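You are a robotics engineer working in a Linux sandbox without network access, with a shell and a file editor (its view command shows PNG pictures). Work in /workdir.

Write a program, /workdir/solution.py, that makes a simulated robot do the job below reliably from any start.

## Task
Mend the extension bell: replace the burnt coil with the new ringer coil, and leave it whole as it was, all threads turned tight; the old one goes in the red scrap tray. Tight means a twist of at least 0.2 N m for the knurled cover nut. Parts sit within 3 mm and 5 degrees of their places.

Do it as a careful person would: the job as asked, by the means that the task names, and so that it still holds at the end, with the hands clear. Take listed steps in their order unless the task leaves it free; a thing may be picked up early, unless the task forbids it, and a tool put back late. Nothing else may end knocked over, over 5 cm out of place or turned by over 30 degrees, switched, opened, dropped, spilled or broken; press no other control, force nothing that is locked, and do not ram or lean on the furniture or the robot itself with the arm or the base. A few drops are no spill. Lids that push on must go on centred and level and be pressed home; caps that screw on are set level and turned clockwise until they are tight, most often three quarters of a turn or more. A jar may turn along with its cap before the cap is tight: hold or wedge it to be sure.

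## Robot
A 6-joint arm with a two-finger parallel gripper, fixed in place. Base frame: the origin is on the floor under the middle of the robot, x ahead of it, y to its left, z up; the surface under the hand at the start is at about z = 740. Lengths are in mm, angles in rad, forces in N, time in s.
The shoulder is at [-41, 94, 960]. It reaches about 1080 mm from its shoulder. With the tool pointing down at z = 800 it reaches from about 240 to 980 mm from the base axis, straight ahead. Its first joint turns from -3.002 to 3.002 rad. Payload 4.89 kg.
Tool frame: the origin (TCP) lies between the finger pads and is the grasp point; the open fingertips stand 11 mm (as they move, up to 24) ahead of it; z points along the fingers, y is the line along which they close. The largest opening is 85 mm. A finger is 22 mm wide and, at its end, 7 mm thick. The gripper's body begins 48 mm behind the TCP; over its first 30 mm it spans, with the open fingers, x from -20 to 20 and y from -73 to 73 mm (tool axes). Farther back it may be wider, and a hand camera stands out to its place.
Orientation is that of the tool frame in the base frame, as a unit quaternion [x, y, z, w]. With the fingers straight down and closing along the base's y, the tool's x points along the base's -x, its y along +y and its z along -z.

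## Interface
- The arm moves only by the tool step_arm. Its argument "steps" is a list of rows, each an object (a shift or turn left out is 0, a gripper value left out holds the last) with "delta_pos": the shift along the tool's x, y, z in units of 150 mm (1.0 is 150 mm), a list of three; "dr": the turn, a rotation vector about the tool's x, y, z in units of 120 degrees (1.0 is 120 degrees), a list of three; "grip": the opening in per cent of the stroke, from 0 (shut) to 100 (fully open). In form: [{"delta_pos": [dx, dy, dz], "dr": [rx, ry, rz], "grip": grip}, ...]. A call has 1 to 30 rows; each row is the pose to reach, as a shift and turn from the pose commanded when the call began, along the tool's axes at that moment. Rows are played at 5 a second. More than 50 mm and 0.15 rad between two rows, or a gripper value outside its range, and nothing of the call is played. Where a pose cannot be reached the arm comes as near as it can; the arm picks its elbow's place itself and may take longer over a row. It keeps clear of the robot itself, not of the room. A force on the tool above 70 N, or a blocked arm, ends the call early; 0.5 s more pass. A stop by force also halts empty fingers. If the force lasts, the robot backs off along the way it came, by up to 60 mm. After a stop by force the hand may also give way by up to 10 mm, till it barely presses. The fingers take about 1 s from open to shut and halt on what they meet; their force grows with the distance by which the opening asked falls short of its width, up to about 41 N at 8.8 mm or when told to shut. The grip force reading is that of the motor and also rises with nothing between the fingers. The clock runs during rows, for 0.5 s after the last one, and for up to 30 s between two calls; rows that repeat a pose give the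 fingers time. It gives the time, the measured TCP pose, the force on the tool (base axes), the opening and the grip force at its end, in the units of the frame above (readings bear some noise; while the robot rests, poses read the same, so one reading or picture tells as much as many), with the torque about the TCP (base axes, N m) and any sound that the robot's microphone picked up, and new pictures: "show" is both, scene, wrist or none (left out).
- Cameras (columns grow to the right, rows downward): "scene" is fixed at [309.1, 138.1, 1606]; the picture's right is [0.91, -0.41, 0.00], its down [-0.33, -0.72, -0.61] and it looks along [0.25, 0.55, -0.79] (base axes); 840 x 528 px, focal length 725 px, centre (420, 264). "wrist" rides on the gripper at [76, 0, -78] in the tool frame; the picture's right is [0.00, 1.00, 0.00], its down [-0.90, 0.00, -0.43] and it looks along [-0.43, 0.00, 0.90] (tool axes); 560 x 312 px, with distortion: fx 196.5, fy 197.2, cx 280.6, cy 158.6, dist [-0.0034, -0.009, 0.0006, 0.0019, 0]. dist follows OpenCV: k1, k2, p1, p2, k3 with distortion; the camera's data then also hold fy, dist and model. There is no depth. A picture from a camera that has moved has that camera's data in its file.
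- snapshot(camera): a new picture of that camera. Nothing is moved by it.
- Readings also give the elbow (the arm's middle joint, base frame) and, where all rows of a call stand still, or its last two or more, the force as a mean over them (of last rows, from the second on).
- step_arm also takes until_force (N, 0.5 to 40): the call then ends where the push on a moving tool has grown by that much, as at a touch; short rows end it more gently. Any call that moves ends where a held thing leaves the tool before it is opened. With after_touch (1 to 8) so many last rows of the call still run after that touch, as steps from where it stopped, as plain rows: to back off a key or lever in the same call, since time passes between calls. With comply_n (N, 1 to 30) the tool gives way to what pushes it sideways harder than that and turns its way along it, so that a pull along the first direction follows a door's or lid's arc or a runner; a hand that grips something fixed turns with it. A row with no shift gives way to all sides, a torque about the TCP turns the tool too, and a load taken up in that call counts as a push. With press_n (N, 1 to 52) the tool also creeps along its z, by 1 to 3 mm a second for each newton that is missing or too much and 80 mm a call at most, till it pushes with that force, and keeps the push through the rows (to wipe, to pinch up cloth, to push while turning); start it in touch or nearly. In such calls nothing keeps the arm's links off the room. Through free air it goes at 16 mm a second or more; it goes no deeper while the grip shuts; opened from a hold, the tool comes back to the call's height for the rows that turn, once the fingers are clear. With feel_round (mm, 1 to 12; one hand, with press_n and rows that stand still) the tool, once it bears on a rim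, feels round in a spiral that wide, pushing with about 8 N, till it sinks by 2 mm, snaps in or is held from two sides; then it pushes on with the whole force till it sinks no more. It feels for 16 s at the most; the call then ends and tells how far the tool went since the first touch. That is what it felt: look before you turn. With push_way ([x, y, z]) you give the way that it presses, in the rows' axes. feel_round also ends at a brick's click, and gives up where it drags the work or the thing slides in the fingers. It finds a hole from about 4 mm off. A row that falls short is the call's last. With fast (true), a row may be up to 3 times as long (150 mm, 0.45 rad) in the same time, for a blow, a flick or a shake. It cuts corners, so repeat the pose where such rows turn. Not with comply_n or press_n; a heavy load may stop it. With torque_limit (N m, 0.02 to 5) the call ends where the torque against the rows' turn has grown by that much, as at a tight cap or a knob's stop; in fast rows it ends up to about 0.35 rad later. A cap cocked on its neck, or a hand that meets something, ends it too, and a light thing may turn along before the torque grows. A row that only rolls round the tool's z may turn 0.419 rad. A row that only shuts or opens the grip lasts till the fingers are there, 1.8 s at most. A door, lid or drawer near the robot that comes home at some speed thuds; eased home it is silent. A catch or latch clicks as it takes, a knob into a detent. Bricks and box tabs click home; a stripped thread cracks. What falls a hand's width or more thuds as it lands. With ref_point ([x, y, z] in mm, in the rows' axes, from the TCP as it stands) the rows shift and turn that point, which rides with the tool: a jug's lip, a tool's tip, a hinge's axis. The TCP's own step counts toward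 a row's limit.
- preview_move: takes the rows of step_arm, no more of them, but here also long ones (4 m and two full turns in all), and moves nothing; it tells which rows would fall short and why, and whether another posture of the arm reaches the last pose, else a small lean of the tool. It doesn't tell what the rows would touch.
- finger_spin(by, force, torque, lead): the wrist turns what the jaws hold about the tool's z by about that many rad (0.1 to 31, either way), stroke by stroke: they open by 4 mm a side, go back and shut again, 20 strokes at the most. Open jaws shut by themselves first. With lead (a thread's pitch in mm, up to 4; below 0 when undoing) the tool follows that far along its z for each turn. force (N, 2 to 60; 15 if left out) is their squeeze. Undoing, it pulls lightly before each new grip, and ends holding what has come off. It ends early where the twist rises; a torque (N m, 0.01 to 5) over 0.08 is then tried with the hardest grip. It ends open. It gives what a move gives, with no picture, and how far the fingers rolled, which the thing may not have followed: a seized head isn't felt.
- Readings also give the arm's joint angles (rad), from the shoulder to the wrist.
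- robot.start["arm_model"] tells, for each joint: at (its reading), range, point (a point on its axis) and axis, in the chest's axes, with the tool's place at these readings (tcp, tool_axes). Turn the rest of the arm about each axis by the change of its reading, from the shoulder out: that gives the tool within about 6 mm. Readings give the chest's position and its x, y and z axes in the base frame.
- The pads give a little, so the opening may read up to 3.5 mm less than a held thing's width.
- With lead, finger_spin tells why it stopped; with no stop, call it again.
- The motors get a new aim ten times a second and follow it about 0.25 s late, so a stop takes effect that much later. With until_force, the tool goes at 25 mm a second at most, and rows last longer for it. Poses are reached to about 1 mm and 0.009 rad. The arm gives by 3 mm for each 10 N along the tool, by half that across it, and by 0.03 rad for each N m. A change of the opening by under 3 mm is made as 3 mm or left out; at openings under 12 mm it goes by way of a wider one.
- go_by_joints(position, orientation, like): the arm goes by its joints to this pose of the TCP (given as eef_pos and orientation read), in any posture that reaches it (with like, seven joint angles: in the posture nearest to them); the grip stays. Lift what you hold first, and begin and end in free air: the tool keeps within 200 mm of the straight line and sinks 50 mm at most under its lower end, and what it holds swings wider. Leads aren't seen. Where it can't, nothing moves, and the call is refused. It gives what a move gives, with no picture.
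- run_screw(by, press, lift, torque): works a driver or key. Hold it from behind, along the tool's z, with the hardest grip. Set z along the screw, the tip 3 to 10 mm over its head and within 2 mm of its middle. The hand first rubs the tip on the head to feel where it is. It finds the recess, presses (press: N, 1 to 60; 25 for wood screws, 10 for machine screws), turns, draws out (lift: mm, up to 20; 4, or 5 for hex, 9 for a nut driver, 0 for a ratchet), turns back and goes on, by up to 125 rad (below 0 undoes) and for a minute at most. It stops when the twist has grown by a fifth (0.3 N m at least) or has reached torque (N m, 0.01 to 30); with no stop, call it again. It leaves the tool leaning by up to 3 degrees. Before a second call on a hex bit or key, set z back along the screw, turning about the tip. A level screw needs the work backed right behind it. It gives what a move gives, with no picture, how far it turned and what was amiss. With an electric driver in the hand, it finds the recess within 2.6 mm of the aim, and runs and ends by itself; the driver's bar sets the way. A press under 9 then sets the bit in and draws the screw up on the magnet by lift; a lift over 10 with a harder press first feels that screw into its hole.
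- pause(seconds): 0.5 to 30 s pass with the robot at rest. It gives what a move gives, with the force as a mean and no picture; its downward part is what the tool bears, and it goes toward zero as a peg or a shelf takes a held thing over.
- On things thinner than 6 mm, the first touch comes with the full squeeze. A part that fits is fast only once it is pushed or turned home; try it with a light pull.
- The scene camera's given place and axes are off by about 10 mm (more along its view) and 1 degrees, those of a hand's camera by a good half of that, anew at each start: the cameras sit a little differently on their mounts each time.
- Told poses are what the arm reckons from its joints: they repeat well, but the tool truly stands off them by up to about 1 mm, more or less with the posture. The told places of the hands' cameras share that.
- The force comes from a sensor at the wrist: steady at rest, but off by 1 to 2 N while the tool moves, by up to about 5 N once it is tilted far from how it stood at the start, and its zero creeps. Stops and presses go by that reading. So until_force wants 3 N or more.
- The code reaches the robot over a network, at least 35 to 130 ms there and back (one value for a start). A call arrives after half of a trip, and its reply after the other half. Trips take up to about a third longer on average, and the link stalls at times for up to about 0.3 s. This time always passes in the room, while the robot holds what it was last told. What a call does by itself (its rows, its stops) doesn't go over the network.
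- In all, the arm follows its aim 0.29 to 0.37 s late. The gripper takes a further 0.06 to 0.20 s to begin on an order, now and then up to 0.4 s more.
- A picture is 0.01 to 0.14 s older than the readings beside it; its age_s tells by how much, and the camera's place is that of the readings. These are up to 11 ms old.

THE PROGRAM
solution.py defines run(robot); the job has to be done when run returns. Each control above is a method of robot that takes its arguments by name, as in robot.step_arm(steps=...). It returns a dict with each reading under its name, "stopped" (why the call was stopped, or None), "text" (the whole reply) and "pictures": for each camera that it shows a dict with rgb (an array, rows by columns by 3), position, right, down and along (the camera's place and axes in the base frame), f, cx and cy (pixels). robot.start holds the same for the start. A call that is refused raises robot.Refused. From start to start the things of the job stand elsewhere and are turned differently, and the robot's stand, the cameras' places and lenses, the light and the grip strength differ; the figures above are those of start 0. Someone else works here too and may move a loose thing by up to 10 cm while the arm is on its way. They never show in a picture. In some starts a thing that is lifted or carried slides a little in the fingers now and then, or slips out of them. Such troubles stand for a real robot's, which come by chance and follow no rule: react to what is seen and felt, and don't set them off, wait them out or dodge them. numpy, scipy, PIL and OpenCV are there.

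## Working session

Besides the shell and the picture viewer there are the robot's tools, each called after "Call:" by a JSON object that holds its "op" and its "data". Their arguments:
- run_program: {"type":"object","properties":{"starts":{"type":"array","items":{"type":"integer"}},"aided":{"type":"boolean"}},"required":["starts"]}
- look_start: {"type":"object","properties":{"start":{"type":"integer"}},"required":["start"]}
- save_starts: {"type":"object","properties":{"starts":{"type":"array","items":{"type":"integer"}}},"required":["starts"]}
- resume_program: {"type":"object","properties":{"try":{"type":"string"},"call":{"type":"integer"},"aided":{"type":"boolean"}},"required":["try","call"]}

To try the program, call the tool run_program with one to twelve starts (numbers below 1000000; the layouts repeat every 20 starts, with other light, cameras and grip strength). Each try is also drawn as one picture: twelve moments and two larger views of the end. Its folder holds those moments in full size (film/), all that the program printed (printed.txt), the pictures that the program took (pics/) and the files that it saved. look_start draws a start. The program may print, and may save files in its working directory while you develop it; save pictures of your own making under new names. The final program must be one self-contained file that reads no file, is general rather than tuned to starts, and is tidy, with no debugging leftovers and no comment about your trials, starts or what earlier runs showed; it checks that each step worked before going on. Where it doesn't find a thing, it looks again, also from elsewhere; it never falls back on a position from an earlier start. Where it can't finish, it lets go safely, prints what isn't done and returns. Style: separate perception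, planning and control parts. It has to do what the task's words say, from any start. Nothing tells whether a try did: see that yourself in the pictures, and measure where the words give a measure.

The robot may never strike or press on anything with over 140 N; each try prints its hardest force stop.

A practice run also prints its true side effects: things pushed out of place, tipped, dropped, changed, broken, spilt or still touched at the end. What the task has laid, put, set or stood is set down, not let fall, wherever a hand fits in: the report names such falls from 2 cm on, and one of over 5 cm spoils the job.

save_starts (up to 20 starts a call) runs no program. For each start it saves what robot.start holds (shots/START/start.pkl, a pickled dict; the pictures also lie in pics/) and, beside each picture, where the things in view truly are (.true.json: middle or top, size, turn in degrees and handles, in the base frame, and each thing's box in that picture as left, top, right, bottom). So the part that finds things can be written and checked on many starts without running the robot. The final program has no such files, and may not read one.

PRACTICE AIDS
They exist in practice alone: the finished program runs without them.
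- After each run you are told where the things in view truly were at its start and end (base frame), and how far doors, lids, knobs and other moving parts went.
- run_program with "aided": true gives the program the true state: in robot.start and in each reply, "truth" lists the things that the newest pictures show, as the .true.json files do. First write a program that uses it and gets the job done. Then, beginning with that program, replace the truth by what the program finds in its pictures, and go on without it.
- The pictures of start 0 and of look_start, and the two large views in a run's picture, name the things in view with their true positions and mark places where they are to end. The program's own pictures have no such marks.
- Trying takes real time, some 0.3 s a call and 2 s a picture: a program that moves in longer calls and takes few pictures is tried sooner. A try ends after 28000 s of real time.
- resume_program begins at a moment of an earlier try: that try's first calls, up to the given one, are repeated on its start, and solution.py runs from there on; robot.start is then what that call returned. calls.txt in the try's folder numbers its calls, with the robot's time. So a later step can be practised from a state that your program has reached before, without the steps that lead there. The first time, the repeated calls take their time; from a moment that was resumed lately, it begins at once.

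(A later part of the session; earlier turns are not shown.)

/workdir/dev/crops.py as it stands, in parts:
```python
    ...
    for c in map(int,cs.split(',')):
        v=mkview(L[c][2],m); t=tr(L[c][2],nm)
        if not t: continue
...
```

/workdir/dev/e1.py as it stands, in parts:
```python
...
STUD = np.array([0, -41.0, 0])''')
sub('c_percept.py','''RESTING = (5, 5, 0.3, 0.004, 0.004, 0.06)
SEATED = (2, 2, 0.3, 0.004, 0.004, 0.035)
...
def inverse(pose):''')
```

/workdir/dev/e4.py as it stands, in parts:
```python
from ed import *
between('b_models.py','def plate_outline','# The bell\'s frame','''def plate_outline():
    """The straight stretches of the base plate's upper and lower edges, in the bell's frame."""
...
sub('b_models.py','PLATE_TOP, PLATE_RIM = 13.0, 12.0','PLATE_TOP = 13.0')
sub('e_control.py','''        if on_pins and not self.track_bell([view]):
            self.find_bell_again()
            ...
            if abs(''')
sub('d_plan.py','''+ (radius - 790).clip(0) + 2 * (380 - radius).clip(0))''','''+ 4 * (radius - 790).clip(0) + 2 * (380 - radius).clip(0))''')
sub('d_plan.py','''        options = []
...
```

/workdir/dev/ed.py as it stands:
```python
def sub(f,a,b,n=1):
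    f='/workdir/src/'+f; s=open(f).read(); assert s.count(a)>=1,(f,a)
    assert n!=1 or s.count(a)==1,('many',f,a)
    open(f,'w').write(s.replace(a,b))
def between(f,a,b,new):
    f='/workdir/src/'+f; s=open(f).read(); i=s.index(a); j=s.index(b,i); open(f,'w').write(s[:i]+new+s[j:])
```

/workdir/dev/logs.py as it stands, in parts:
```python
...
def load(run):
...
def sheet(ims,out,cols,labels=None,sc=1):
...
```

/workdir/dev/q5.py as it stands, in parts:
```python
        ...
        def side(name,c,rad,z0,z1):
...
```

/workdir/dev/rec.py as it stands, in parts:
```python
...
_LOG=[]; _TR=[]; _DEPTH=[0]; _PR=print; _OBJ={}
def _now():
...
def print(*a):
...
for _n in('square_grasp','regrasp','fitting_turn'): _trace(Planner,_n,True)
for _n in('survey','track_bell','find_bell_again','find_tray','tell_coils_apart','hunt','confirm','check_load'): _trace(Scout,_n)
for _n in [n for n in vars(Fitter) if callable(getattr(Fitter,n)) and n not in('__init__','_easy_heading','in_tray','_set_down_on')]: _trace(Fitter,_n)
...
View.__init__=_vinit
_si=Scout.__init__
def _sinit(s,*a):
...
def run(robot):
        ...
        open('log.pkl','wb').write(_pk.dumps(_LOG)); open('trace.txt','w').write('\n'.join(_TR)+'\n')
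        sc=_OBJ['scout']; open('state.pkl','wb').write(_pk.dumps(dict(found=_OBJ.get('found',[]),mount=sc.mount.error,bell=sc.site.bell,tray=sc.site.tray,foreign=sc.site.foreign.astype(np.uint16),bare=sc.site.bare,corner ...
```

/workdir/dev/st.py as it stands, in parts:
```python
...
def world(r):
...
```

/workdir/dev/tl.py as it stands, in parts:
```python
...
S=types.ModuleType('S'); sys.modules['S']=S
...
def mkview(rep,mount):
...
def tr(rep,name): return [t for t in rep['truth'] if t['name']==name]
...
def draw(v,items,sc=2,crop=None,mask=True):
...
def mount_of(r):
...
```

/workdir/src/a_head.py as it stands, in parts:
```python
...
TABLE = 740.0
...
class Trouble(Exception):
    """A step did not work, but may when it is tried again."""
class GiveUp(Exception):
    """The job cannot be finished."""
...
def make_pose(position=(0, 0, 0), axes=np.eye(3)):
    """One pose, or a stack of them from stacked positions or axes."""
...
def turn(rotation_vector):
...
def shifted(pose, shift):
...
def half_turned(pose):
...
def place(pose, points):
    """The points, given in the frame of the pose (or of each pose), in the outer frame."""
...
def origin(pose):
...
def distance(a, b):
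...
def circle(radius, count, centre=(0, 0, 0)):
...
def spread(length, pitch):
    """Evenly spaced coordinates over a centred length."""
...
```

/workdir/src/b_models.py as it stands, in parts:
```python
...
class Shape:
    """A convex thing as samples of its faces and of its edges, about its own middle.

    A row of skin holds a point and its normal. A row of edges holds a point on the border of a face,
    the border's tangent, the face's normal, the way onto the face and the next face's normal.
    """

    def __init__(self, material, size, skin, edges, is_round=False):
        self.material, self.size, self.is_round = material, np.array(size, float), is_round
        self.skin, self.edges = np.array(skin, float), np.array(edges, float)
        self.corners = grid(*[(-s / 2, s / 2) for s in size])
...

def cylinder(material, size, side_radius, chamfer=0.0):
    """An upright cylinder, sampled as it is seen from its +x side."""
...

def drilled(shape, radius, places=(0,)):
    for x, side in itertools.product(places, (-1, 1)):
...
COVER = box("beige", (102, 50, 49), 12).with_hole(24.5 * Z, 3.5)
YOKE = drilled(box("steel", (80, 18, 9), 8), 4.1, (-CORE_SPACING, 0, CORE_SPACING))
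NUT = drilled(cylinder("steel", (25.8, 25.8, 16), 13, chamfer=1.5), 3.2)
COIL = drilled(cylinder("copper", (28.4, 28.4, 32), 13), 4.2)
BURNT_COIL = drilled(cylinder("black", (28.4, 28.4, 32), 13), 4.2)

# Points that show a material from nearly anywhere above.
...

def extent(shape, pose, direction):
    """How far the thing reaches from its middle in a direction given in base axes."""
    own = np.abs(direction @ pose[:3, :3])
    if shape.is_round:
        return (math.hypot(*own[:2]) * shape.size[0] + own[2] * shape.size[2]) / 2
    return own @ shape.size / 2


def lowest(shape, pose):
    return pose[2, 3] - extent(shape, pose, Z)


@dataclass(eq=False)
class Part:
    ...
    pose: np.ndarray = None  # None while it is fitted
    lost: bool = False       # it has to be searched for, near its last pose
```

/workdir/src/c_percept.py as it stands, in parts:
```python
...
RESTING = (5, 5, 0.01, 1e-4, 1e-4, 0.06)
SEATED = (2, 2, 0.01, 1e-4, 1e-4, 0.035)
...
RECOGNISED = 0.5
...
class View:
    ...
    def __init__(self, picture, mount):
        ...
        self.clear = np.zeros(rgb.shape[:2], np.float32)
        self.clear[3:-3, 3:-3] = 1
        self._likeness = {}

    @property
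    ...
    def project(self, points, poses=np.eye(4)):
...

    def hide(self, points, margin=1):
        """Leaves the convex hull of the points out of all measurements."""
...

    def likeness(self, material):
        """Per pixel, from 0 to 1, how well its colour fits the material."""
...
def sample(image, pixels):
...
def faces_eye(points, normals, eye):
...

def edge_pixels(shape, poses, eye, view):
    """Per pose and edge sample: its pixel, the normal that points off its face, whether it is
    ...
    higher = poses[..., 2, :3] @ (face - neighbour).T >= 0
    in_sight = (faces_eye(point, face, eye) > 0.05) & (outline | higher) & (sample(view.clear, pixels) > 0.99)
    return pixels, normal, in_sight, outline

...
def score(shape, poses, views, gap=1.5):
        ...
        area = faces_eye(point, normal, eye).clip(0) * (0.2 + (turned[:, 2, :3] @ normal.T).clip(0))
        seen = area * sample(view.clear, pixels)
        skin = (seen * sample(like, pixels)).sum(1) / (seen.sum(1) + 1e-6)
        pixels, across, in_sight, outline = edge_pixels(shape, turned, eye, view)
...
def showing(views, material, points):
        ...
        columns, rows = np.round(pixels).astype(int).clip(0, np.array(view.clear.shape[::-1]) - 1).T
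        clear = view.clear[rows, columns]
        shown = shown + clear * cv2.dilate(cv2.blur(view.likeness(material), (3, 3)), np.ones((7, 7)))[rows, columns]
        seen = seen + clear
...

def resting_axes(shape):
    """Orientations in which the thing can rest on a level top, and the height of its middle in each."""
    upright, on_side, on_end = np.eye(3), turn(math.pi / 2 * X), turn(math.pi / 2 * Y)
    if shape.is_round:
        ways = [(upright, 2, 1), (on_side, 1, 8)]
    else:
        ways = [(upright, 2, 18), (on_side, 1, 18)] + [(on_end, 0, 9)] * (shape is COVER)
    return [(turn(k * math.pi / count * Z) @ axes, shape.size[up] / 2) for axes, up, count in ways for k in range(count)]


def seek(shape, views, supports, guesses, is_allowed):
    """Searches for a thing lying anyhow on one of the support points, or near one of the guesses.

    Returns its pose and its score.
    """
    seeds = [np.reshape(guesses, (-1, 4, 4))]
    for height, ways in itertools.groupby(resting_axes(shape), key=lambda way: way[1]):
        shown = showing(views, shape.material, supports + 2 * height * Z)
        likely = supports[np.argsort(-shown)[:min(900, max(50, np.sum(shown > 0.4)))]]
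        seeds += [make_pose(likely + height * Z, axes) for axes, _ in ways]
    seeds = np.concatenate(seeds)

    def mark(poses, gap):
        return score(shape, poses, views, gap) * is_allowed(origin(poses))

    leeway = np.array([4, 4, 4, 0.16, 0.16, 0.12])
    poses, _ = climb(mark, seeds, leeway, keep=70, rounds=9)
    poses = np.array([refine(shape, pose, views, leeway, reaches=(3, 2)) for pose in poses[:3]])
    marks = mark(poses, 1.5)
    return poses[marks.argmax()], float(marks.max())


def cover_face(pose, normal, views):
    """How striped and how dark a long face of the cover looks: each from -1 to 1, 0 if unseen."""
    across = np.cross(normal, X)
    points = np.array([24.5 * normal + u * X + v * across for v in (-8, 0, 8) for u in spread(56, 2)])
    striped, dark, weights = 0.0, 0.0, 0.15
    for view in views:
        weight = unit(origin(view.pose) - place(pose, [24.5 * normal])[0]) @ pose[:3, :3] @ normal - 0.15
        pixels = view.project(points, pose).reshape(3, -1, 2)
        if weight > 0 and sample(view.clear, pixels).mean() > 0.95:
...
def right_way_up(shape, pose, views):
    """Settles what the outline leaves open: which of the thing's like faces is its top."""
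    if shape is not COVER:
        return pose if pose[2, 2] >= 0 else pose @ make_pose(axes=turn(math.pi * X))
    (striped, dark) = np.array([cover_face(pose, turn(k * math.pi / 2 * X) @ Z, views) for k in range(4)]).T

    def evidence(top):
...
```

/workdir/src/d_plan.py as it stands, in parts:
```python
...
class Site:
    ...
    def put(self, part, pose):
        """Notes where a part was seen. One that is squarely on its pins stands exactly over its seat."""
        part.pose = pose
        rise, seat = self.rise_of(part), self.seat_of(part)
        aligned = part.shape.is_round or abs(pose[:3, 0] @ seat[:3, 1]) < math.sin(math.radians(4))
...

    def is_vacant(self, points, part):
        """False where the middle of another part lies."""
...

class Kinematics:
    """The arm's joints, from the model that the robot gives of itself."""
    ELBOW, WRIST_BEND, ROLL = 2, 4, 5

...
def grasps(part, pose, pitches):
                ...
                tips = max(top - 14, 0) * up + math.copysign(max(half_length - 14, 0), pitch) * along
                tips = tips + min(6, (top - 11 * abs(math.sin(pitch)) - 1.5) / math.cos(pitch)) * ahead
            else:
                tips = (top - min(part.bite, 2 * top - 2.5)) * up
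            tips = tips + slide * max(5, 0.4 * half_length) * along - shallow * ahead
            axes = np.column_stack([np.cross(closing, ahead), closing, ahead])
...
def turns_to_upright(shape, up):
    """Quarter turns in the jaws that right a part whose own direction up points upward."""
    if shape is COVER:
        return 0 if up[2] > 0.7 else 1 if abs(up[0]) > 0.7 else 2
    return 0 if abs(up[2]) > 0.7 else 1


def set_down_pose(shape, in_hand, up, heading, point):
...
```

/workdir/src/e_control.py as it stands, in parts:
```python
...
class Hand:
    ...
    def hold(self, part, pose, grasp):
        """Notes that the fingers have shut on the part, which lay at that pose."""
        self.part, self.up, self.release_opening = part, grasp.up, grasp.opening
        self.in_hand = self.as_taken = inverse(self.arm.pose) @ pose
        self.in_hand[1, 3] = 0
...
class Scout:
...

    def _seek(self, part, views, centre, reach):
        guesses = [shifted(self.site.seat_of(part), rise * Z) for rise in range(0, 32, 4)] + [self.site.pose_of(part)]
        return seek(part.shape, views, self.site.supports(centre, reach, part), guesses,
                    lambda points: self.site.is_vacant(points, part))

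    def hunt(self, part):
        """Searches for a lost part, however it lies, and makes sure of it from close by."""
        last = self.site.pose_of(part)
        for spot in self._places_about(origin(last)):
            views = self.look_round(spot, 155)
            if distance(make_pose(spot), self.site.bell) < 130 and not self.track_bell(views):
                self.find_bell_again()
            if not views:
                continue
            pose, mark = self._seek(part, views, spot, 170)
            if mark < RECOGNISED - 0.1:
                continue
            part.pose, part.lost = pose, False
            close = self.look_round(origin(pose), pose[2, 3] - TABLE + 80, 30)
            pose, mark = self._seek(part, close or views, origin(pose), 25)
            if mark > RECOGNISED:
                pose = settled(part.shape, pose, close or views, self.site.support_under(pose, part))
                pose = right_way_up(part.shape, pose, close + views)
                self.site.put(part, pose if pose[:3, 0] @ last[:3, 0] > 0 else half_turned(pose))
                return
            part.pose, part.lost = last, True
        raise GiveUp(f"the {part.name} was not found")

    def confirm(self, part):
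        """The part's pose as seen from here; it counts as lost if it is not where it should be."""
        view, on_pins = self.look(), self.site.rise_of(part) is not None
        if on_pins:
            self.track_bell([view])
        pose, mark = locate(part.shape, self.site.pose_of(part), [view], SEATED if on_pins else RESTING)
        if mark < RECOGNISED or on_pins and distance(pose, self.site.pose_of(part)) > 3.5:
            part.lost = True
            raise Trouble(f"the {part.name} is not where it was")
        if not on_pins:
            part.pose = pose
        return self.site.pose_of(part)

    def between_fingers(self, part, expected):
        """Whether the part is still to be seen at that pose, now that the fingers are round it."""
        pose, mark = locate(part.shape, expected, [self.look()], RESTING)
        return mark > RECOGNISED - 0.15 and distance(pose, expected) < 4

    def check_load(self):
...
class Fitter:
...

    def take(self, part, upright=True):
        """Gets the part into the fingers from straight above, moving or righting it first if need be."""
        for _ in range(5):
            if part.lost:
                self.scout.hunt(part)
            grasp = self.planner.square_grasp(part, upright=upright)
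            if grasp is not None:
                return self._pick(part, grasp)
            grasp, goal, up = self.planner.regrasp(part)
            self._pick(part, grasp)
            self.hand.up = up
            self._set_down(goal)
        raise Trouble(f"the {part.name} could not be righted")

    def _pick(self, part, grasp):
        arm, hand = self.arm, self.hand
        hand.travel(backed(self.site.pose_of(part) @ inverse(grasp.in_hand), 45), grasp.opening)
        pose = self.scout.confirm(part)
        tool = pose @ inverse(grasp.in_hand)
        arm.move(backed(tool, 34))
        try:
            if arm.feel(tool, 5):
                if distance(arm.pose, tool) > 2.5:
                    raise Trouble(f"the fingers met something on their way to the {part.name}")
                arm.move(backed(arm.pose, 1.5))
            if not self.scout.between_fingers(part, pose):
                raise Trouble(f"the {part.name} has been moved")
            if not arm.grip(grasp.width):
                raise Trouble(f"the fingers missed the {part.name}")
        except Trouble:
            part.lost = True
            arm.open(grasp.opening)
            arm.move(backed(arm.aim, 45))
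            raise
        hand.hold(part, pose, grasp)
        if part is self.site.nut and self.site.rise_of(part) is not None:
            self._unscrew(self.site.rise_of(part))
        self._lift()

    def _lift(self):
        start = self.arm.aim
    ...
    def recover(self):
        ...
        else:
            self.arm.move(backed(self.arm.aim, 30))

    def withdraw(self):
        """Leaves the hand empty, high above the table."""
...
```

View /workdir/pics/v.png

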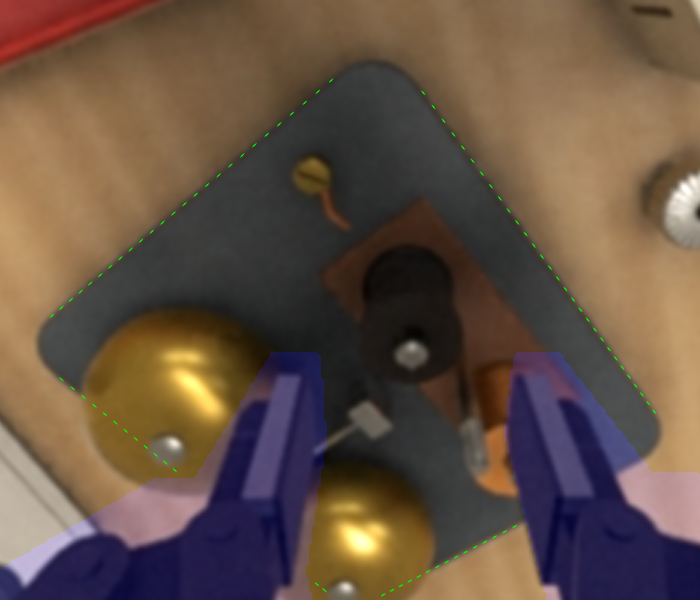

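```bash
cd /workdir/dev && sed -i "s/^        v=mkview(L\[c\]\[2\],m); t=/        if L[c][0]!='snapshot': c+=1\n        if L[c][0]!='snapshot': continue\n        v=mkview(L[c][2],m); t=/" crops.py && python3 crops.py nut 013_start45:230,232,234,236,238,240 013_start47:145,147,149,151,153,155 013_start41:138,140,142,144,159,162,266,268,270,273,290,293
```

```text
{'name': 'knurled cover nut', 'centre': [391.0, 561.0, 751.0], 'size': [26.0, 26.0, 16.0], 'yaw': 99.0, 'tilt': 26, 'foot_top_z': [735.0, 766.0]}
```

View /workdir/pics/v.png

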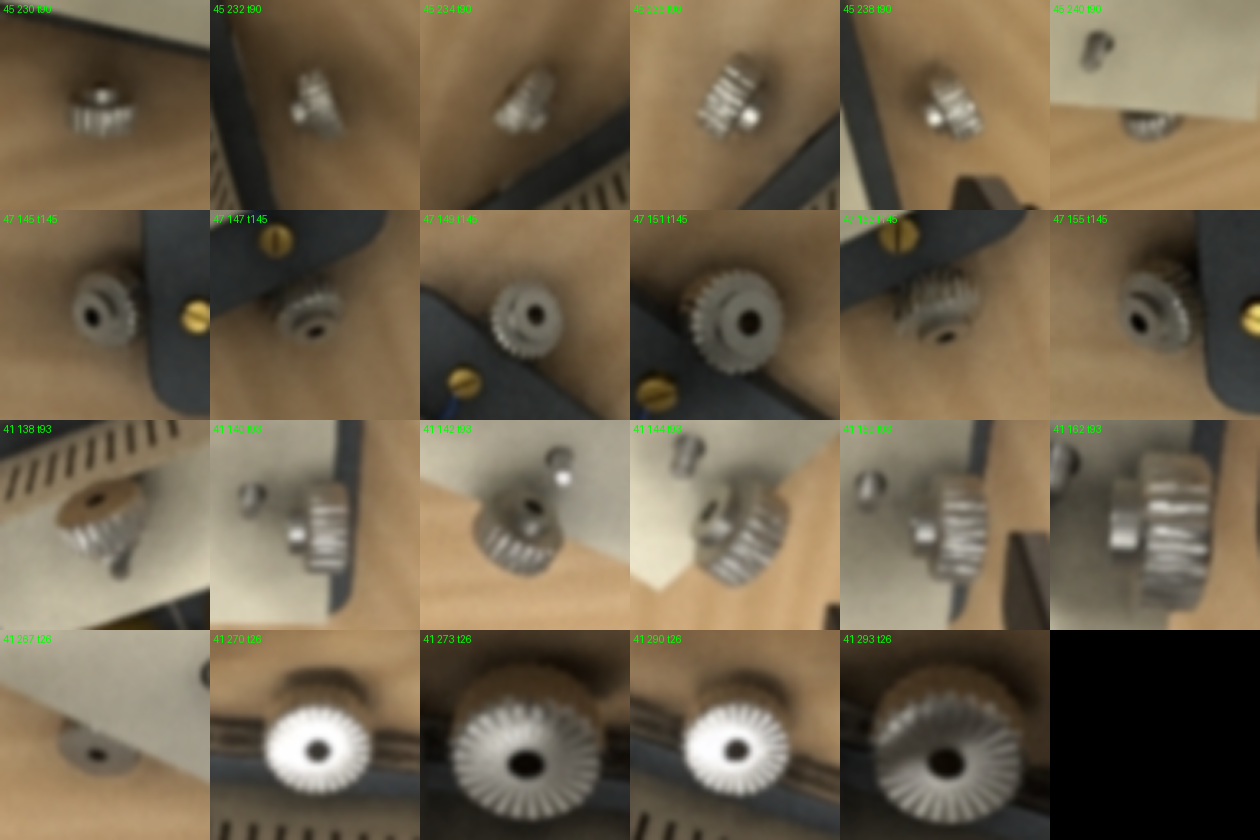

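```bash
cd /workdir/dev && cat > e5.py <<'E'
from ed import *
sub('b_models.py','''    """A convex thing as samples of its faces and of its edges, about its own middle.

    A row of skin holds a point and its normal. A row of edges holds a point on the border of a face,
    the border's tangent, the face's normal, the way onto the face and the next face's normal.
    """

    def __init__(self, material, size, skin, edges, is_round=False):
        self.material, self.size, self.is_round = material, np.array(size, float), is_round
''','''    """A thing as samples of its faces and of its edges, about its own middle.

    A row of skin holds a point and its normal. A row of edges holds a point on the border of a face,
    the border's tangent, the face's normal, the way onto the face and the next face's normal.
    Shades are the heights and radii of discs by which a round thing hides parts of itself.
    """

    def __init__(self, material, size, skin, edges, is_round=False, shades=()):
        self.material, self.size, self.is_round, self.shades = material, np.array(size, float), is_round, shades
''')
between('b_models.py','def cylinder(','def drilled','''def drum(end_radius, side_radius, low, high):
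    """Skin and edges of an upright cylinder, sampled as it is seen from its +x side."""
    skin, edges = [], []
    for (end, height), out in itertools.product(((-Z, low), (Z, high)), circle(1, round(end_radius))):
        skin.append((0.65 * end_radius * out + height * Z, end))
        point, tangent = end_radius * out + height * Z, np.cross(Z, out)
        edges.append((point, tangent, end, -out, out))
        if out[0] > 0:
            edges.append((point, tangent, out, -end, end))
    for height in spread(high - low, 5) + (low + high) / 2:
        skin += [(side_radius * out + height * Z, out) for out in circle(1, round(side_radius)) if out[0] > 0]
        edges += [(side_radius * (0.09 * X + side) + height * Z, Z, X, -side, -X) for side in (-Y, Y)]
    return np.array(skin), np.array(edges)


def bobbin(material):
    return Shape(material, (28.4, 28.4, 32), *drum(14.2, 13, -16, 16), is_round=True)


def knurled_nut(radius=12.9, boss=8.0, step=-3.0, top=6.5):
    """A disc on a narrower boss."""
    (disc_skin, disc_edges), (boss_skin, boss_edges) = drum(radius, 13, step, top), drum(boss, boss, -8, step)
    skin = np.vstack([disc_skin, boss_skin[boss_skin[:, 0, 2] < step]])
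    edges = np.vstack([disc_edges, boss_edges[boss_edges[:, 0, 2] < step]])
    return Shape("steel", (25.8, 25.8, 16), skin, edges, is_round=True, shades=((step, radius), (-8, boss)))


''')
sub('b_models.py','''NUT = drilled(cylinder("steel", (25.8, 25.8, 16), 13, chamfer=1.5), 3.2)
COIL = drilled(cylinder("copper", (28.4, 28.4, 32), 13), 4.2)
BURNT_COIL = drilled(cylinder("black", (28.4, 28.4, 32), 13), 4.2)
''','''NUT = drilled(knurled_nut(), 3.2)
COIL = drilled(bobbin("copper"), 4.2)
BURNT_COIL = drilled(bobbin("black"), 4.2)
''')
sub('c_percept.py','''def edge_pixels(''','''def unshaded(shape, points, eye):
    """For each eye and point, whether no other part of the thing lies between them."""
    result = True
    for height, radius in shape.shades:
        rays = eye[:, None] - points
        share = (height - points[:, 2]) / (rays[..., 2] + 1e-6)
        result &= (share < 1e-4) | (np.linalg.norm(points[:, :2] + share[..., None] * rays[..., :2], axis=-1) > radius)
    return result


def edge_pixels(''')
sub('c_percept.py','''    in_sight = (faces_eye(point, face, eye) > 0.05) & (outline | higher) & (sample(view.clear, pixels) > 0.99)
''','''    in_sight = (faces_eye(point, face, eye) > 0.05) & (outline | higher) & unshaded(shape, point, eye)
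    in_sight &= sample(view.clear, pixels) > 0.99
''')
sub('c_percept.py','''        seen = area * sample(view.clear, pixels)
''','''        area *= unshaded(shape, point, eye)
        seen = area * sample(view.clear, pixels)
''')
E
python3 e5.py; cat > t15.py <<'E'
from tl import *
import itertools
sets=[]
for r,cs in (('013_start45',[230,232,234,236,238]),('013_start47',[145,147,149,151,153,155]),('013_start41',[138,140,142,144,159,162]),('013_start41',[270,273,290,293])):
    L=load(r); m=mount_of(r); cs=[c+(L[c][0]!='snapshot') for c in cs]
    sets.append(([mkview(L[c][2],m) for c in cs],tr(L[cs[-1]][2],'knurled cover nut')[0]))
def fit(sh,vs,t):
    seeds=np.array([S.make_pose(t['centre'],S.turn(a*S.Z)@S.turn(math.radians(t['tilt'])*S.Y)) for a in np.arange(0,6.28,.15)])
    P,m=S.climb(lambda p,g:S.score(sh,p,vs,g),seeds,np.array([1,1,1,.08,.08,.08]),keep=6,rounds=7); return P[0],m[0]
for kw in eval(sys.argv[1]):
    sh=S.drilled(S.knurled_nut(**kw),3.2); R=[fit(sh,vs,t) for vs,t in sets]
    print(kw,[round(float(m),2) for p,m in R],round(float(np.mean([m for p,m in R])),3),[np.round(p[:3,3]-t['centre'],1).tolist() for (p,m),(vs,t) in zip(R,sets)])
ims=[draw(v,[(sh,p,(0,255,0))],4,200) for (vs,t),(p,m) in zip(sets,R) for v in vs[-4:]]
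sheet(ims,'/workdir/pics/v.png',8)
E
python3 t15.py "[dict(boss=b,step=s,top=t) for t in(7,8) for b in (7,8) for s in (-4,-3)]+[dict(boss=7.5,step=-3.5,top=7.5)]"
```

```text
{'boss': 7, 'step': -4, 'top': 7} [0.57, 0.53, 0.58, 0.73] 0.603 [[-0.2, 2.0, 0.5], [1.6, -1.8, -1.5], [0.4, 0.4, 0.4], [3.1, -0.2, 0.3]]
{'boss': 7, 'step': -3, 'top': 7} [0.58, 0.55, 0.59, 0.73] 0.612 [[0.2, 0.7, 1.9], [2.2, -1.1, -0.2], [0.3, 0.7, -0.1], [3.2, -0.3, 0.0]]
{'boss': 8, 'step': -4, 'top': 7} [0.55, 0.53, 0.57, 0.73] 0.596 [[-0.0, 2.0, 0.2], [1.2, -0.7, -1.4], [0.6, 0.2, -0.2], [3.1, -0.2, 0.3]]
{'boss': 8, 'step': -3, 'top': 7} [0.54, 0.56, 0.58, 0.73] 0.604 [[-1.2, -0.0, -1.2], [2.0, -1.1, -1.2], [-0.0, 0.4, -0.4], [3.2, -0.3, 0.0]]
{'boss': 7, 'step': -4, 'top': 8} [0.54, 0.53, 0.57, 0.73] 0.591 [[0.6, 1.6, 0.9], [0.3, -1.7, -1.4], [0.5, -0.0, 0.5], [2.1, -0.8, -0.2]]
{'boss': 7, 'step': -3, 'top': 8} [0.55, 0.55, 0.57, 0.73] 0.6 [[0.3, 0.8, 2.3], [2.0, -1.1, -1.4], [0.6, 0.6, -0.3], [2.1, -0.7, 0.1]]
{'boss': 8, 'step': -4, 'top': 8} [0.52, 0.53, 0.56, 0.73] 0.585 [[0.7, 1.8, 0.8], [0.8, -1.6, -1.1], [0.2, 0.2, 0.2], [2.1, -0.8, -0.2]]
{'boss': 8, 'step': -3, 'top': 8} [0.55, 0.55, 0.57, 0.73] 0.598 [[0.7, 1.7, 0.6], [1.3, -1.4, -1.1], [0.6, 0.5, -0.1], [2.1, -0.7, 0.1]]
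{'boss': 7.5, 'step': -3.5, 'top': 7.5} [0.55, 0.54, 0.57, 0.73] 0.599 [[0.4, 1.5, 0.3], [1.0, -0.7, -1.7], [0.1, 0.4, 0.1], [1.4, -0.6, 0.6]]
```

View /workdir/pics/v.png

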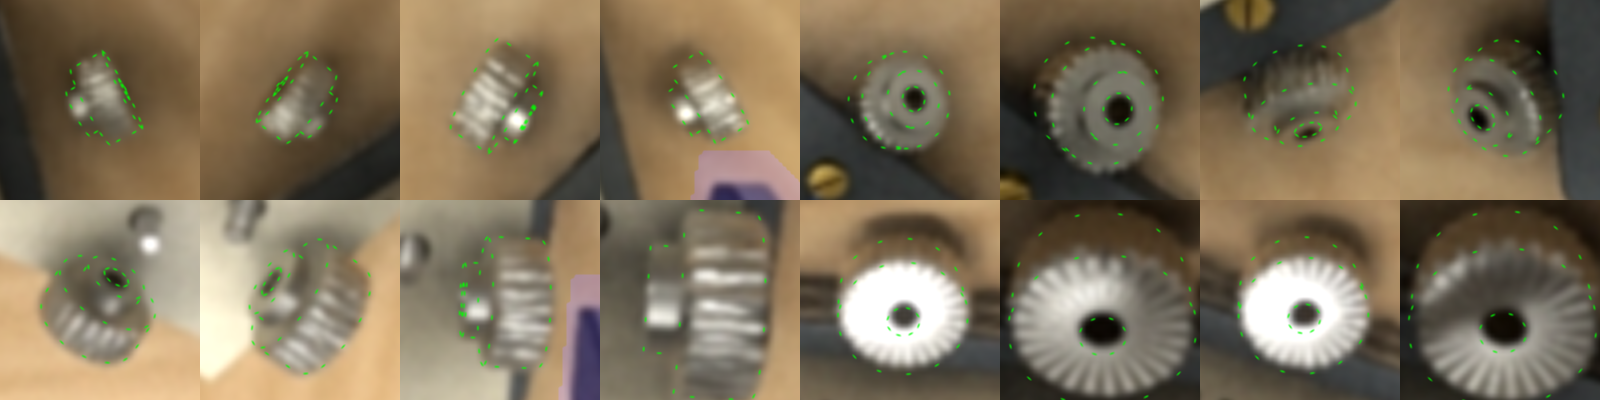

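```bash
cd /workdir/dev && cat > e6.py <<'E'
from ed import *
between('b_models.py','def knurled_nut','def drilled','''def knurled_nut():
    """A disc on a narrower boss."""
    (disc_skin, disc_edges), (boss_skin, boss_edges) = drum(12.9, 13, -3, 6.8), drum(7, 7, -8, -3)
    skin = np.vstack([disc_skin, boss_skin[boss_skin[:, 0, 2] < -3]])
    edges = np.vstack([disc_edges, boss_edges[boss_edges[:, 0, 2] < -3]])
    return Shape("steel", (25.8, 25.8, 16), skin, edges, is_round=True, shades=((-3, 12.9), (-8, 7)))


''')
between('b_models.py','def extent(','@dataclass','''def extent(shape, pose, direction):
    """How far the thing reaches from its middle in a direction given in base axes."""
    own = np.abs(direction @ pose[..., :3, :3])
    if shape.is_round:
        return (np.hypot(own[..., 0], own[..., 1]) * shape.size[0] + own[..., 2] * shape.size[2]) / 2
    return own @ shape.size / 2


def lowest(shape, pose):
    return pose[..., 2, 3] - extent(shape, pose, Z)


''')
sub('b_models.py','''    lost: bool = False       # it has to be searched for, near its last pose
''','''    lost: bool = False       # it has to be searched for, near its last pose
    doubted: tuple = ()      # places where it seemed to be, but could not be taken
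''')
# ---- view: ceilings
sub('c_percept.py','''        self.clear[3:-3, 3:-3] = 1
''','''        self.clear[3:-3, 3:-3] = 1
        self.ceiling = np.zeros_like(self.clear)
''')
between('c_percept.py','    def hide(self','    def likeness','''    def region(self, points, margin):
        """The pixels of the points' convex hull, grown or shrunk by a margin in pixels."""
        hull = cv2.convexHull(self.project(points).clip(-3000, 3000).round().astype(np.int32))
        mask = cv2.fillConvexPoly(np.zeros(self.clear.shape, np.uint8), hull, 1)
        return cv2.polylines(mask, [hull], True, int(margin > 0), 2 * abs(margin)) > 0

    def hide(self, points, margin=1):
        """Leaves the convex hull of the points out of all measurements."""
        self.clear[self.region(points, margin)] = 0

    def roof(self, points):
        """Notes a face behind which no lower thing can be seen."""
        np.maximum(self.ceiling, points[:, 2].min() - 6, out=self.ceiling, where=self.region(points, 1))

    def sees(self, pixels, heights):
        """From 0 to 1, whether things at these heights, one for each row of pixels, are in sight."""
        return sample(self.clear, pixels) * (sample(self.ceiling, pixels) < heights[:, None])

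''')
sub('c_percept.py','''    in_sight &= sample(view.clear, pixels) > 0.99
''','''    in_sight &= view.sees(pixels, poses[:, 2, 3]) > 0.99
''')
sub('c_percept.py','''        seen = area * sample(view.clear, pixels)
''','''        seen = area * view.sees(pixels, poses[:, 2, 3])
''')
sub('c_percept.py','''        clear = view.clear[rows, columns]
''','''        clear = view.clear[rows, columns] * (view.ceiling[rows, columns] < points[:, 2])
''')
between('c_percept.py','def resting_axes','def cover_face','''def resting_axes(shape):
    """Orientations in which the thing may be lying, in groups that differ only in their heading."""
    if shape is NUT:
        ways = [(0 * X, 1), (40 * X, 8), (90 * X, 14), (140 * X, 8), (180 * X, 1)]
    elif shape.is_round:
        ways = [(0 * X, 1), (45 * X, 8), (90 * X, 14)]
    else:
        ways = [(0 * X, 34), (90 * X, 34)] + [(90 * Y, 18)] * (shape is COVER)
    groups = []
    for tilt, count in ways:
        headings = np.arange(count) * 2 * math.pi / count
        half_will_do = shape is not NUT and count > 8
        groups.append(turn(np.outer(headings[:count // 2] if half_will_do else headings, Z)) @ turn(np.radians(tilt)))
    return groups


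def seek(shape, views, supports, guesses, plausibility):
    """Searches for a thing lying anyhow on one of the support points, or near one of the guesses.

    Returns its pose and its score.
    """
    seeds = [np.reshape(guesses, (-1, 4, 4))]
    for group in resting_axes(shape):
        height = extent(shape, group[0], Z)
        shown = showing(views, shape.material, supports + 1.8 * height * Z)
        likely = supports[np.argsort(-shown)[:np.clip(np.sum(shown > 0.35), 80, 800)]]
        seeds.append(make_pose(likely[:, None] + height * Z, group).reshape(-1, 4, 4))

    def mark(poses, gap):
        return score(shape, poses, views, gap) * plausibility(poses)

    leeway = np.array([4, 4, 4, 0.18, 0.18, 0.12])
    poses, _ = climb(mark, np.concatenate(seeds), leeway, keep=70, rounds=9)
    poses = np.array([poses[0]] + [refine(shape, pose, views, leeway, reaches=(3, 2)) for pose in poses[:3]])
    marks = mark(poses, 1.5)
    best = np.argmax(marks + (-0.04, 0, 0, 0))
    return poses[best], float(marks[best])


''')
sub('c_percept.py','''    if shape is not COVER:
        return pose if pose[2, 2] >= 0 else pose @ make_pose(axes=turn(math.pi * X))
''','''    if shape is not COVER:
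        ways = np.array([pose, pose @ make_pose(axes=turn(math.pi * X))])
        return ways[np.argmax(score(shape, ways, views) if shape is NUT else ways[:, 2, 2])]
''')
# ---- site
between('d_plan.py','    def is_vacant(','\n\nclass Kinematics','''    def veil(self, view, part):
        """Tells the view what the known things hide. The cover's edges and slots are left out, as
        they look like steel parts."""
        for block in self.blocks(part):
            top = block[block[:, 2] > block[:, 2].max() - 3]
            if len(top) > 2:
                view.roof(top)
        if part is not self.cover and not self.cover.lost:
            corners = place(self.pose_of(self.cover), COVER.corners)
            view.clear[view.region(corners, 2) & ~view.region(corners[np.argsort(corners[:, 2])[4:]], -2)] = 0

    def plausibility(self, part):
        """A function that rates poses of the part: 0 where it would be afloat or inside something."""
        shape, heights = part.shape, self.heights(part) * (self.foreign == 0)
        solid = -self.widened(-heights, 6) * (part is not self.cover)
        props = self.widened(heights, max(shape.size) / 2)
        others = [origin(self.pose_of(other)) for other in self.parts if other is not part and not other.lost]

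        def near(poses, points):
            return (np.linalg.norm(origin(poses)[:, None] - np.reshape(points, (-1, 3)), axis=-1) < 9).sum(1)

        def rate(poses):
            middle, bottom = origin(poses), lowest(shape, poses) - TABLE
            possible = ((bottom > -5) & (bottom < self.read(props, middle) + 9) & (near(poses, others) == 0)
                        & (middle[:, 2] - TABLE > self.read(solid, middle) + min(shape.size) / 2 - 4))
            return possible * 0.95 ** near(poses, part.doubted)

        return rate
''')
sub('d_plan.py','''    if shape is COVER:
        return 0 if up[2] > 0.7 else 1 if abs(up[0]) > 0.7 else 2
''','''    if shape is COVER:
        return 0 if up[2] > 0.7 else 1 if abs(up[0]) > 0.7 else 2
    if shape is NUT:
        return 0 if up[2] > 0.7 else 1 if up[2] > -0.7 else 2
''')
sub('d_plan.py','''                tips = tips + min(6, (top - 11 * abs(math.sin(pitch)) - 1.5) / math.cos(pitch)) * ahead
''','''                tips = tips + min(6, (top - 11 * abs(math.sin(pitch)) - 1.5) / math.cos(pitch)) * ahead
                if shape is NUT and top < 10:  # only the pads' lower corners reach its rim
                    tips = tips - 11 * math.sin(pitch) * along
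''')
# ---- scout
between('e_control.py','    def _seek(self','    def between_fingers','''    def _seek(self, part, views, centre, reach):
        site = self.site
        for view in views:
            site.veil(view, part)
        guesses = [shifted(site.seat_of(part), rise * Z) for rise in range(0, 32, 4)] + [site.pose_of(part)]
        return seek(part.shape, views, site.supports(centre, reach, part), guesses, site.plausibility(part))

    def _look_closely(self, part, pose, far_views):
        """The pose of a part that seemed to lie at this one, or None if it is not there."""
        site, last = self.site, self.site.pose_of(part)
        part.pose, part.lost = pose, False
        views = self.look_round(origin(pose), pose[2, 3] - TABLE + 80, 30) or far_views
        pose, mark = self._seek(part, views, origin(pose), 25)
        part.pose, part.lost = last, True
        if mark < RECOGNISED - 0.05:
            return None
        pose = settled(part.shape, pose, views, site.support_under(pose, part))
        pose = right_way_up(part.shape, pose, views + far_views)
        return pose if pose[:3, 0] @ last[:3, 0] > 0 else half_turned(pose)

    def hunt(self, part):
        """Searches for a lost part, however it lies, and makes sure of it from close by."""
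        for spot in self._places_about(origin(self.site.pose_of(part))):
            views = self.look_round(spot, 155)
            if distance(make_pose(spot), self.site.bell) < 130 and not self.track_bell(views):
                self.find_bell_again()
            for _ in range(2 if views else 0):
                seeming, mark = self._seek(part, views, spot, 170)
                if mark < RECOGNISED - 0.12:
                    break
                pose = self._look_closely(part, seeming, views)
                if pose is not None:
                    self.site.put(part, pose)
                    return
                part.doubted += (origin(seeming),) * 4
        raise GiveUp(f"the {part.name} was not found")

    def confirm(self, part):
        """The part's pose as seen from here. Raises Trouble if it is not where it should be."""
        view, on_pins = self.look(), self.site.rise_of(part) is not None
        if on_pins:
            self.track_bell([view])
        expected = self.site.pose_of(part)
        (pose, mark), (off, off_mark) = (locate(part.shape, expected, [view], leeway) for leeway in (SEATED, RESTING))
        if off_mark > mark + 0.08:
            pose, mark = off, off_mark
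        if mark < RECOGNISED - 0.1 or on_pins and distance(pose, expected) > 3.5:
            raise Trouble(f"the {part.name} is not where it was")
        if not on_pins:
            part.pose = pose
        return self.site.pose_of(part)

''')
sub('e_control.py','''        pose, mark = locate(part.shape, expected, [self.look()], RESTING)
        return mark > RECOGNISED - 0.15 and distance(pose, expected) < 4
''','''        return locate(part.shape, expected, [self.look()], SEATED)[1] > RECOGNISED - 0.15
''')
sub('d_plan.py','''        part.pose = pose
        rise, seat =''','''        part.pose, part.lost = pose, False
        rise, seat =''')
between('e_control.py','    def take(self','    def _lift(','''    def take(self, part, upright=True):
        """Gets the part into the fingers from straight above, moving or righting it first if need be."""
        for _ in range(5):
            if part.lost:
                self.scout.hunt(part)
            try:
                grasp, goal = self.planner.square_grasp(part, upright=upright), None
                if grasp is None:
                    grasp, goal, up = self.planner.regrasp(part)
                self._grasp(part, grasp)
            except Trouble:
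                part.lost = True
                part.doubted += (origin(self.site.pose_of(part)),)
                raise
            if part is self.site.nut and self.site.rise_of(part) is not None:
                self._unscrew(self.site.rise_of(part))
            self._lift()
            if goal is None:
                return
            self.hand.up = up
            self._set_down(goal)
        raise Trouble(f"the {part.name} could not be righted")

    def _grasp(self, part, grasp):
        arm, hand = self.arm, self.hand
        hand.travel(backed(self.site.pose_of(part) @ inverse(grasp.in_hand), 45), grasp.opening)
        pose = self.scout.confirm(part)
        tool = pose @ inverse(grasp.in_hand)
        arm.move(backed(tool, 34))
        try:
            if arm.feel(tool, 5):
                if distance(arm.pose, tool) > 2.5:
                    raise Trouble(f"the fingers met something on their way to the {part.name}")
                arm.move(backed(arm.pose, 1.5))
            if not self.scout.between_fingers(part, pose):
                raise Trouble(f"the {part.name} has been moved")
            if not arm.grip(grasp.width):
                raise Trouble(f"the fingers missed the {part.name}")
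        except Trouble:
            arm.open(grasp.opening)
            arm.move(backed(arm.aim, 45))
            raise
        hand.hold(part, pose, grasp)

''')
sub('e_control.py','''        self.part, self.up, self.release_opening = part, grasp.up, grasp.opening
''','''        self.part, self.up, self.release_opening, part.doubted = part, grasp.up, grasp.opening, ()
''')
sub('e_control.py','''        self.scout.confirm(part)
        if not self.in_tray(part):
            raise Trouble(f"the {part.name} is not in the tray")''','''        part.lost = True
        self.scout.confirm(part)
        part.lost = False
        if not self.in_tray(part):
            raise Trouble(f"the {part.name} is not in the tray")''')
sub('e_control.py','''        else:
            self.arm.move(backed(self.arm.aim, 30))
''','''        elif distance(self.hand.above(self.arm.aim), self.arm.aim) > 1:
            self.arm.move(backed(self.arm.aim, 30))
''')
E
python3 e6.py
python3 - <<'E'
s=open('/workdir/dev/rec.py').read()
s=s.replace("for _n in('survey','track_bell',","for _n in('_look_closely','survey','track_bell',")
s=s.replace("_si=Scout.__init__","""_ss=Scout._seek
def _sseek(s,part,views,centre,reach):
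    import copy
    _OBJ.setdefault('seeks',[]).append(dict(name=part.name,views=[v._n for v in views],centre=centre,reach=reach,bell=s.site.bell,tray=s.site.tray,parts=[(p.name,p.seat,p.pose,p.lost,p.doubted) for p in s.site.parts]))
    return _ss(s,part,views,centre,reach)
Scout._seek=_sseek
_si=Scout.__init__""")
s=s.replace("dict(found=","dict(seeks=_OBJ.get('seeks',[]),drops=_OBJ.get('drops',[]),found=")
open('/workdir/dev/rec.py','w').write(s)
E
cat > meddle.py <<'E'

# ---- practice only: lets carried parts go at random, to exercise the recovery ----
import random as _random
_RND=None; _CHANCE={'cover nut':0.6,'coil cover':0.5,'yoke bar':0.5,'burnt coil':0.5,'new coil':0.5}; _MOST=2; _DONE={}
def _meddle(robot,name,kw):
    global _RND
    _RND=_RND or _random.Random(str(robot.start['pictures']['wrist']['rgb'][100,:9].tolist()))
    hand=_OBJ['scout'].hand; part=hand.part
    if name=='step_arm' and part and hand.arm.held_width and len(kw)==1 and len(kw['steps'])>=5 and np.linalg.norm(kw['steps'][-1]['delta_pos'][:2])>0.4 \
            and _DONE.get(part.name,0)<_MOST and _RND.random()<_CHANCE.get(part.name,0):
        _DONE[part.name]=_DONE.get(part.name,0)+1
        rows=kw['steps']; d=[150*np.linalg.norm(r['delta_pos'][:2]) for r in rows]
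        near=[i for i,x in enumerate(d) if x<120 or x>d[-1]-100]; k=_RND.choice(near)
        rows=[dict(r,grip=min(100,(hand.arm.held_width+12)/0.85)) if i>=k else r for i,r in enumerate(rows[:k+3])]
        rep=robot.step_arm(steps=rows); _LOG.append((name,dict(steps=rows),rep))
        rep=dict(robot.pause(seconds=1)); _LOG.append(('pause',{},rep))
        rep['stopped']='the held thing left the tool'; _OBJ.setdefault('drops',[]).append((part.name,len(_LOG)-1))
        return rep
    rep=getattr(robot,name)(**kw); _LOG.append((name,kw,rep)); return rep
def print(*a):
    _TR.append(_now()+'  '*_DEPTH[0]+'PRINT '+' '.join(map(str,a)))
    if not str(a[0]).startswith(('Trouble','The nut')): _PR(_now(),*a)
E
./build.sh dev/rec.py dev/meddle.py
cat > t16.py <<'E'
"""offline: nut searches of the 013 runs"""
from st import *
for r,cs,cs2 in (('013_start45',[230,232,234],None),('013_start47',[145,147,149],[151,153,155]),('013_start41',[132,134,136],[138,140,142]),('013_start41',[256,258,260],[262,264,266]),('012_start22',[99,101,103],[105,107,109])):
    L,st,site,P=world(r); m=mount_of(r); sc=S.Scout(types.SimpleNamespace(arm=None,site=site,planner=P))
    for k,c in enumerate((cs,cs2)):
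        if not c: continue
        c=[x+(L[x][0]!='snapshot') for x in c]; vs=[mkview(L[x][2],m) for x in c if L[x][0]=='snapshot']; t=tr(L[c[-1]][2],'knurled cover nut'); t=t[0] if t else None
        site.nut.lost=True; site.nut.pose=tool(L[c[0]][2]); t0=time.time()
        p,mk=sc._seek(site.nut,vs,S.origin(site.nut.pose),170 if k==0 else 40)
        print(r,c,p[:3,3].round(1),round(math.degrees(math.acos(p[2,2]))),round(mk,2),t and (t['centre'],t['tilt']),'%.1fs'%(time.time()-t0))
E
python3 t16.py
```

```text
1949 solution.py
013_start45 [230, 232, 234] [561.9 528.2 753.6] 97 0.58 ([561.0, 527.0, 753.0], 90) 3.1s
013_start47 [145, 147, 149] [414.2 822.1 746.9] 169 0.59 ([410.0, 827.0, 754.0], 145) 2.7s
013_start47 [151, 153, 155] [414.8 822.  749.5] 39 0.56 ([410.0, 827.0, 754.0], 145) 0.9s
013_start41 [132, 134, 136] [421.7 544.7 819.6] 148 0.58 ([420.0, 546.0, 815.0], 93) 2.9s
013_start41 [138, 140, 142] [425.9 538.4 811.6] 36 0.57 ([420.0, 546.0, 815.0], 93) 1.1s
013_start41 [257, 259, 261] [391.  562.2 750.8] 21 0.76 ([391.0, 561.0, 751.0], 26) 2.8s
013_start41 [263, 265, 267] [391.2 561.5 751.2] 25 0.71 ([391.0, 561.0, 751.0], 26) 0.9s
012_start22 [99, 101, 103] [448.2 517.9 809.5] 97 0.53 ([-812.0, 314.0, 13.0], 90) 3.0s
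012_start22 [105, 107, 109] [449.3 507.7 815.3] 87 0.5 ([-812.0, 314.0, 13.0], 90) 1.2s
```

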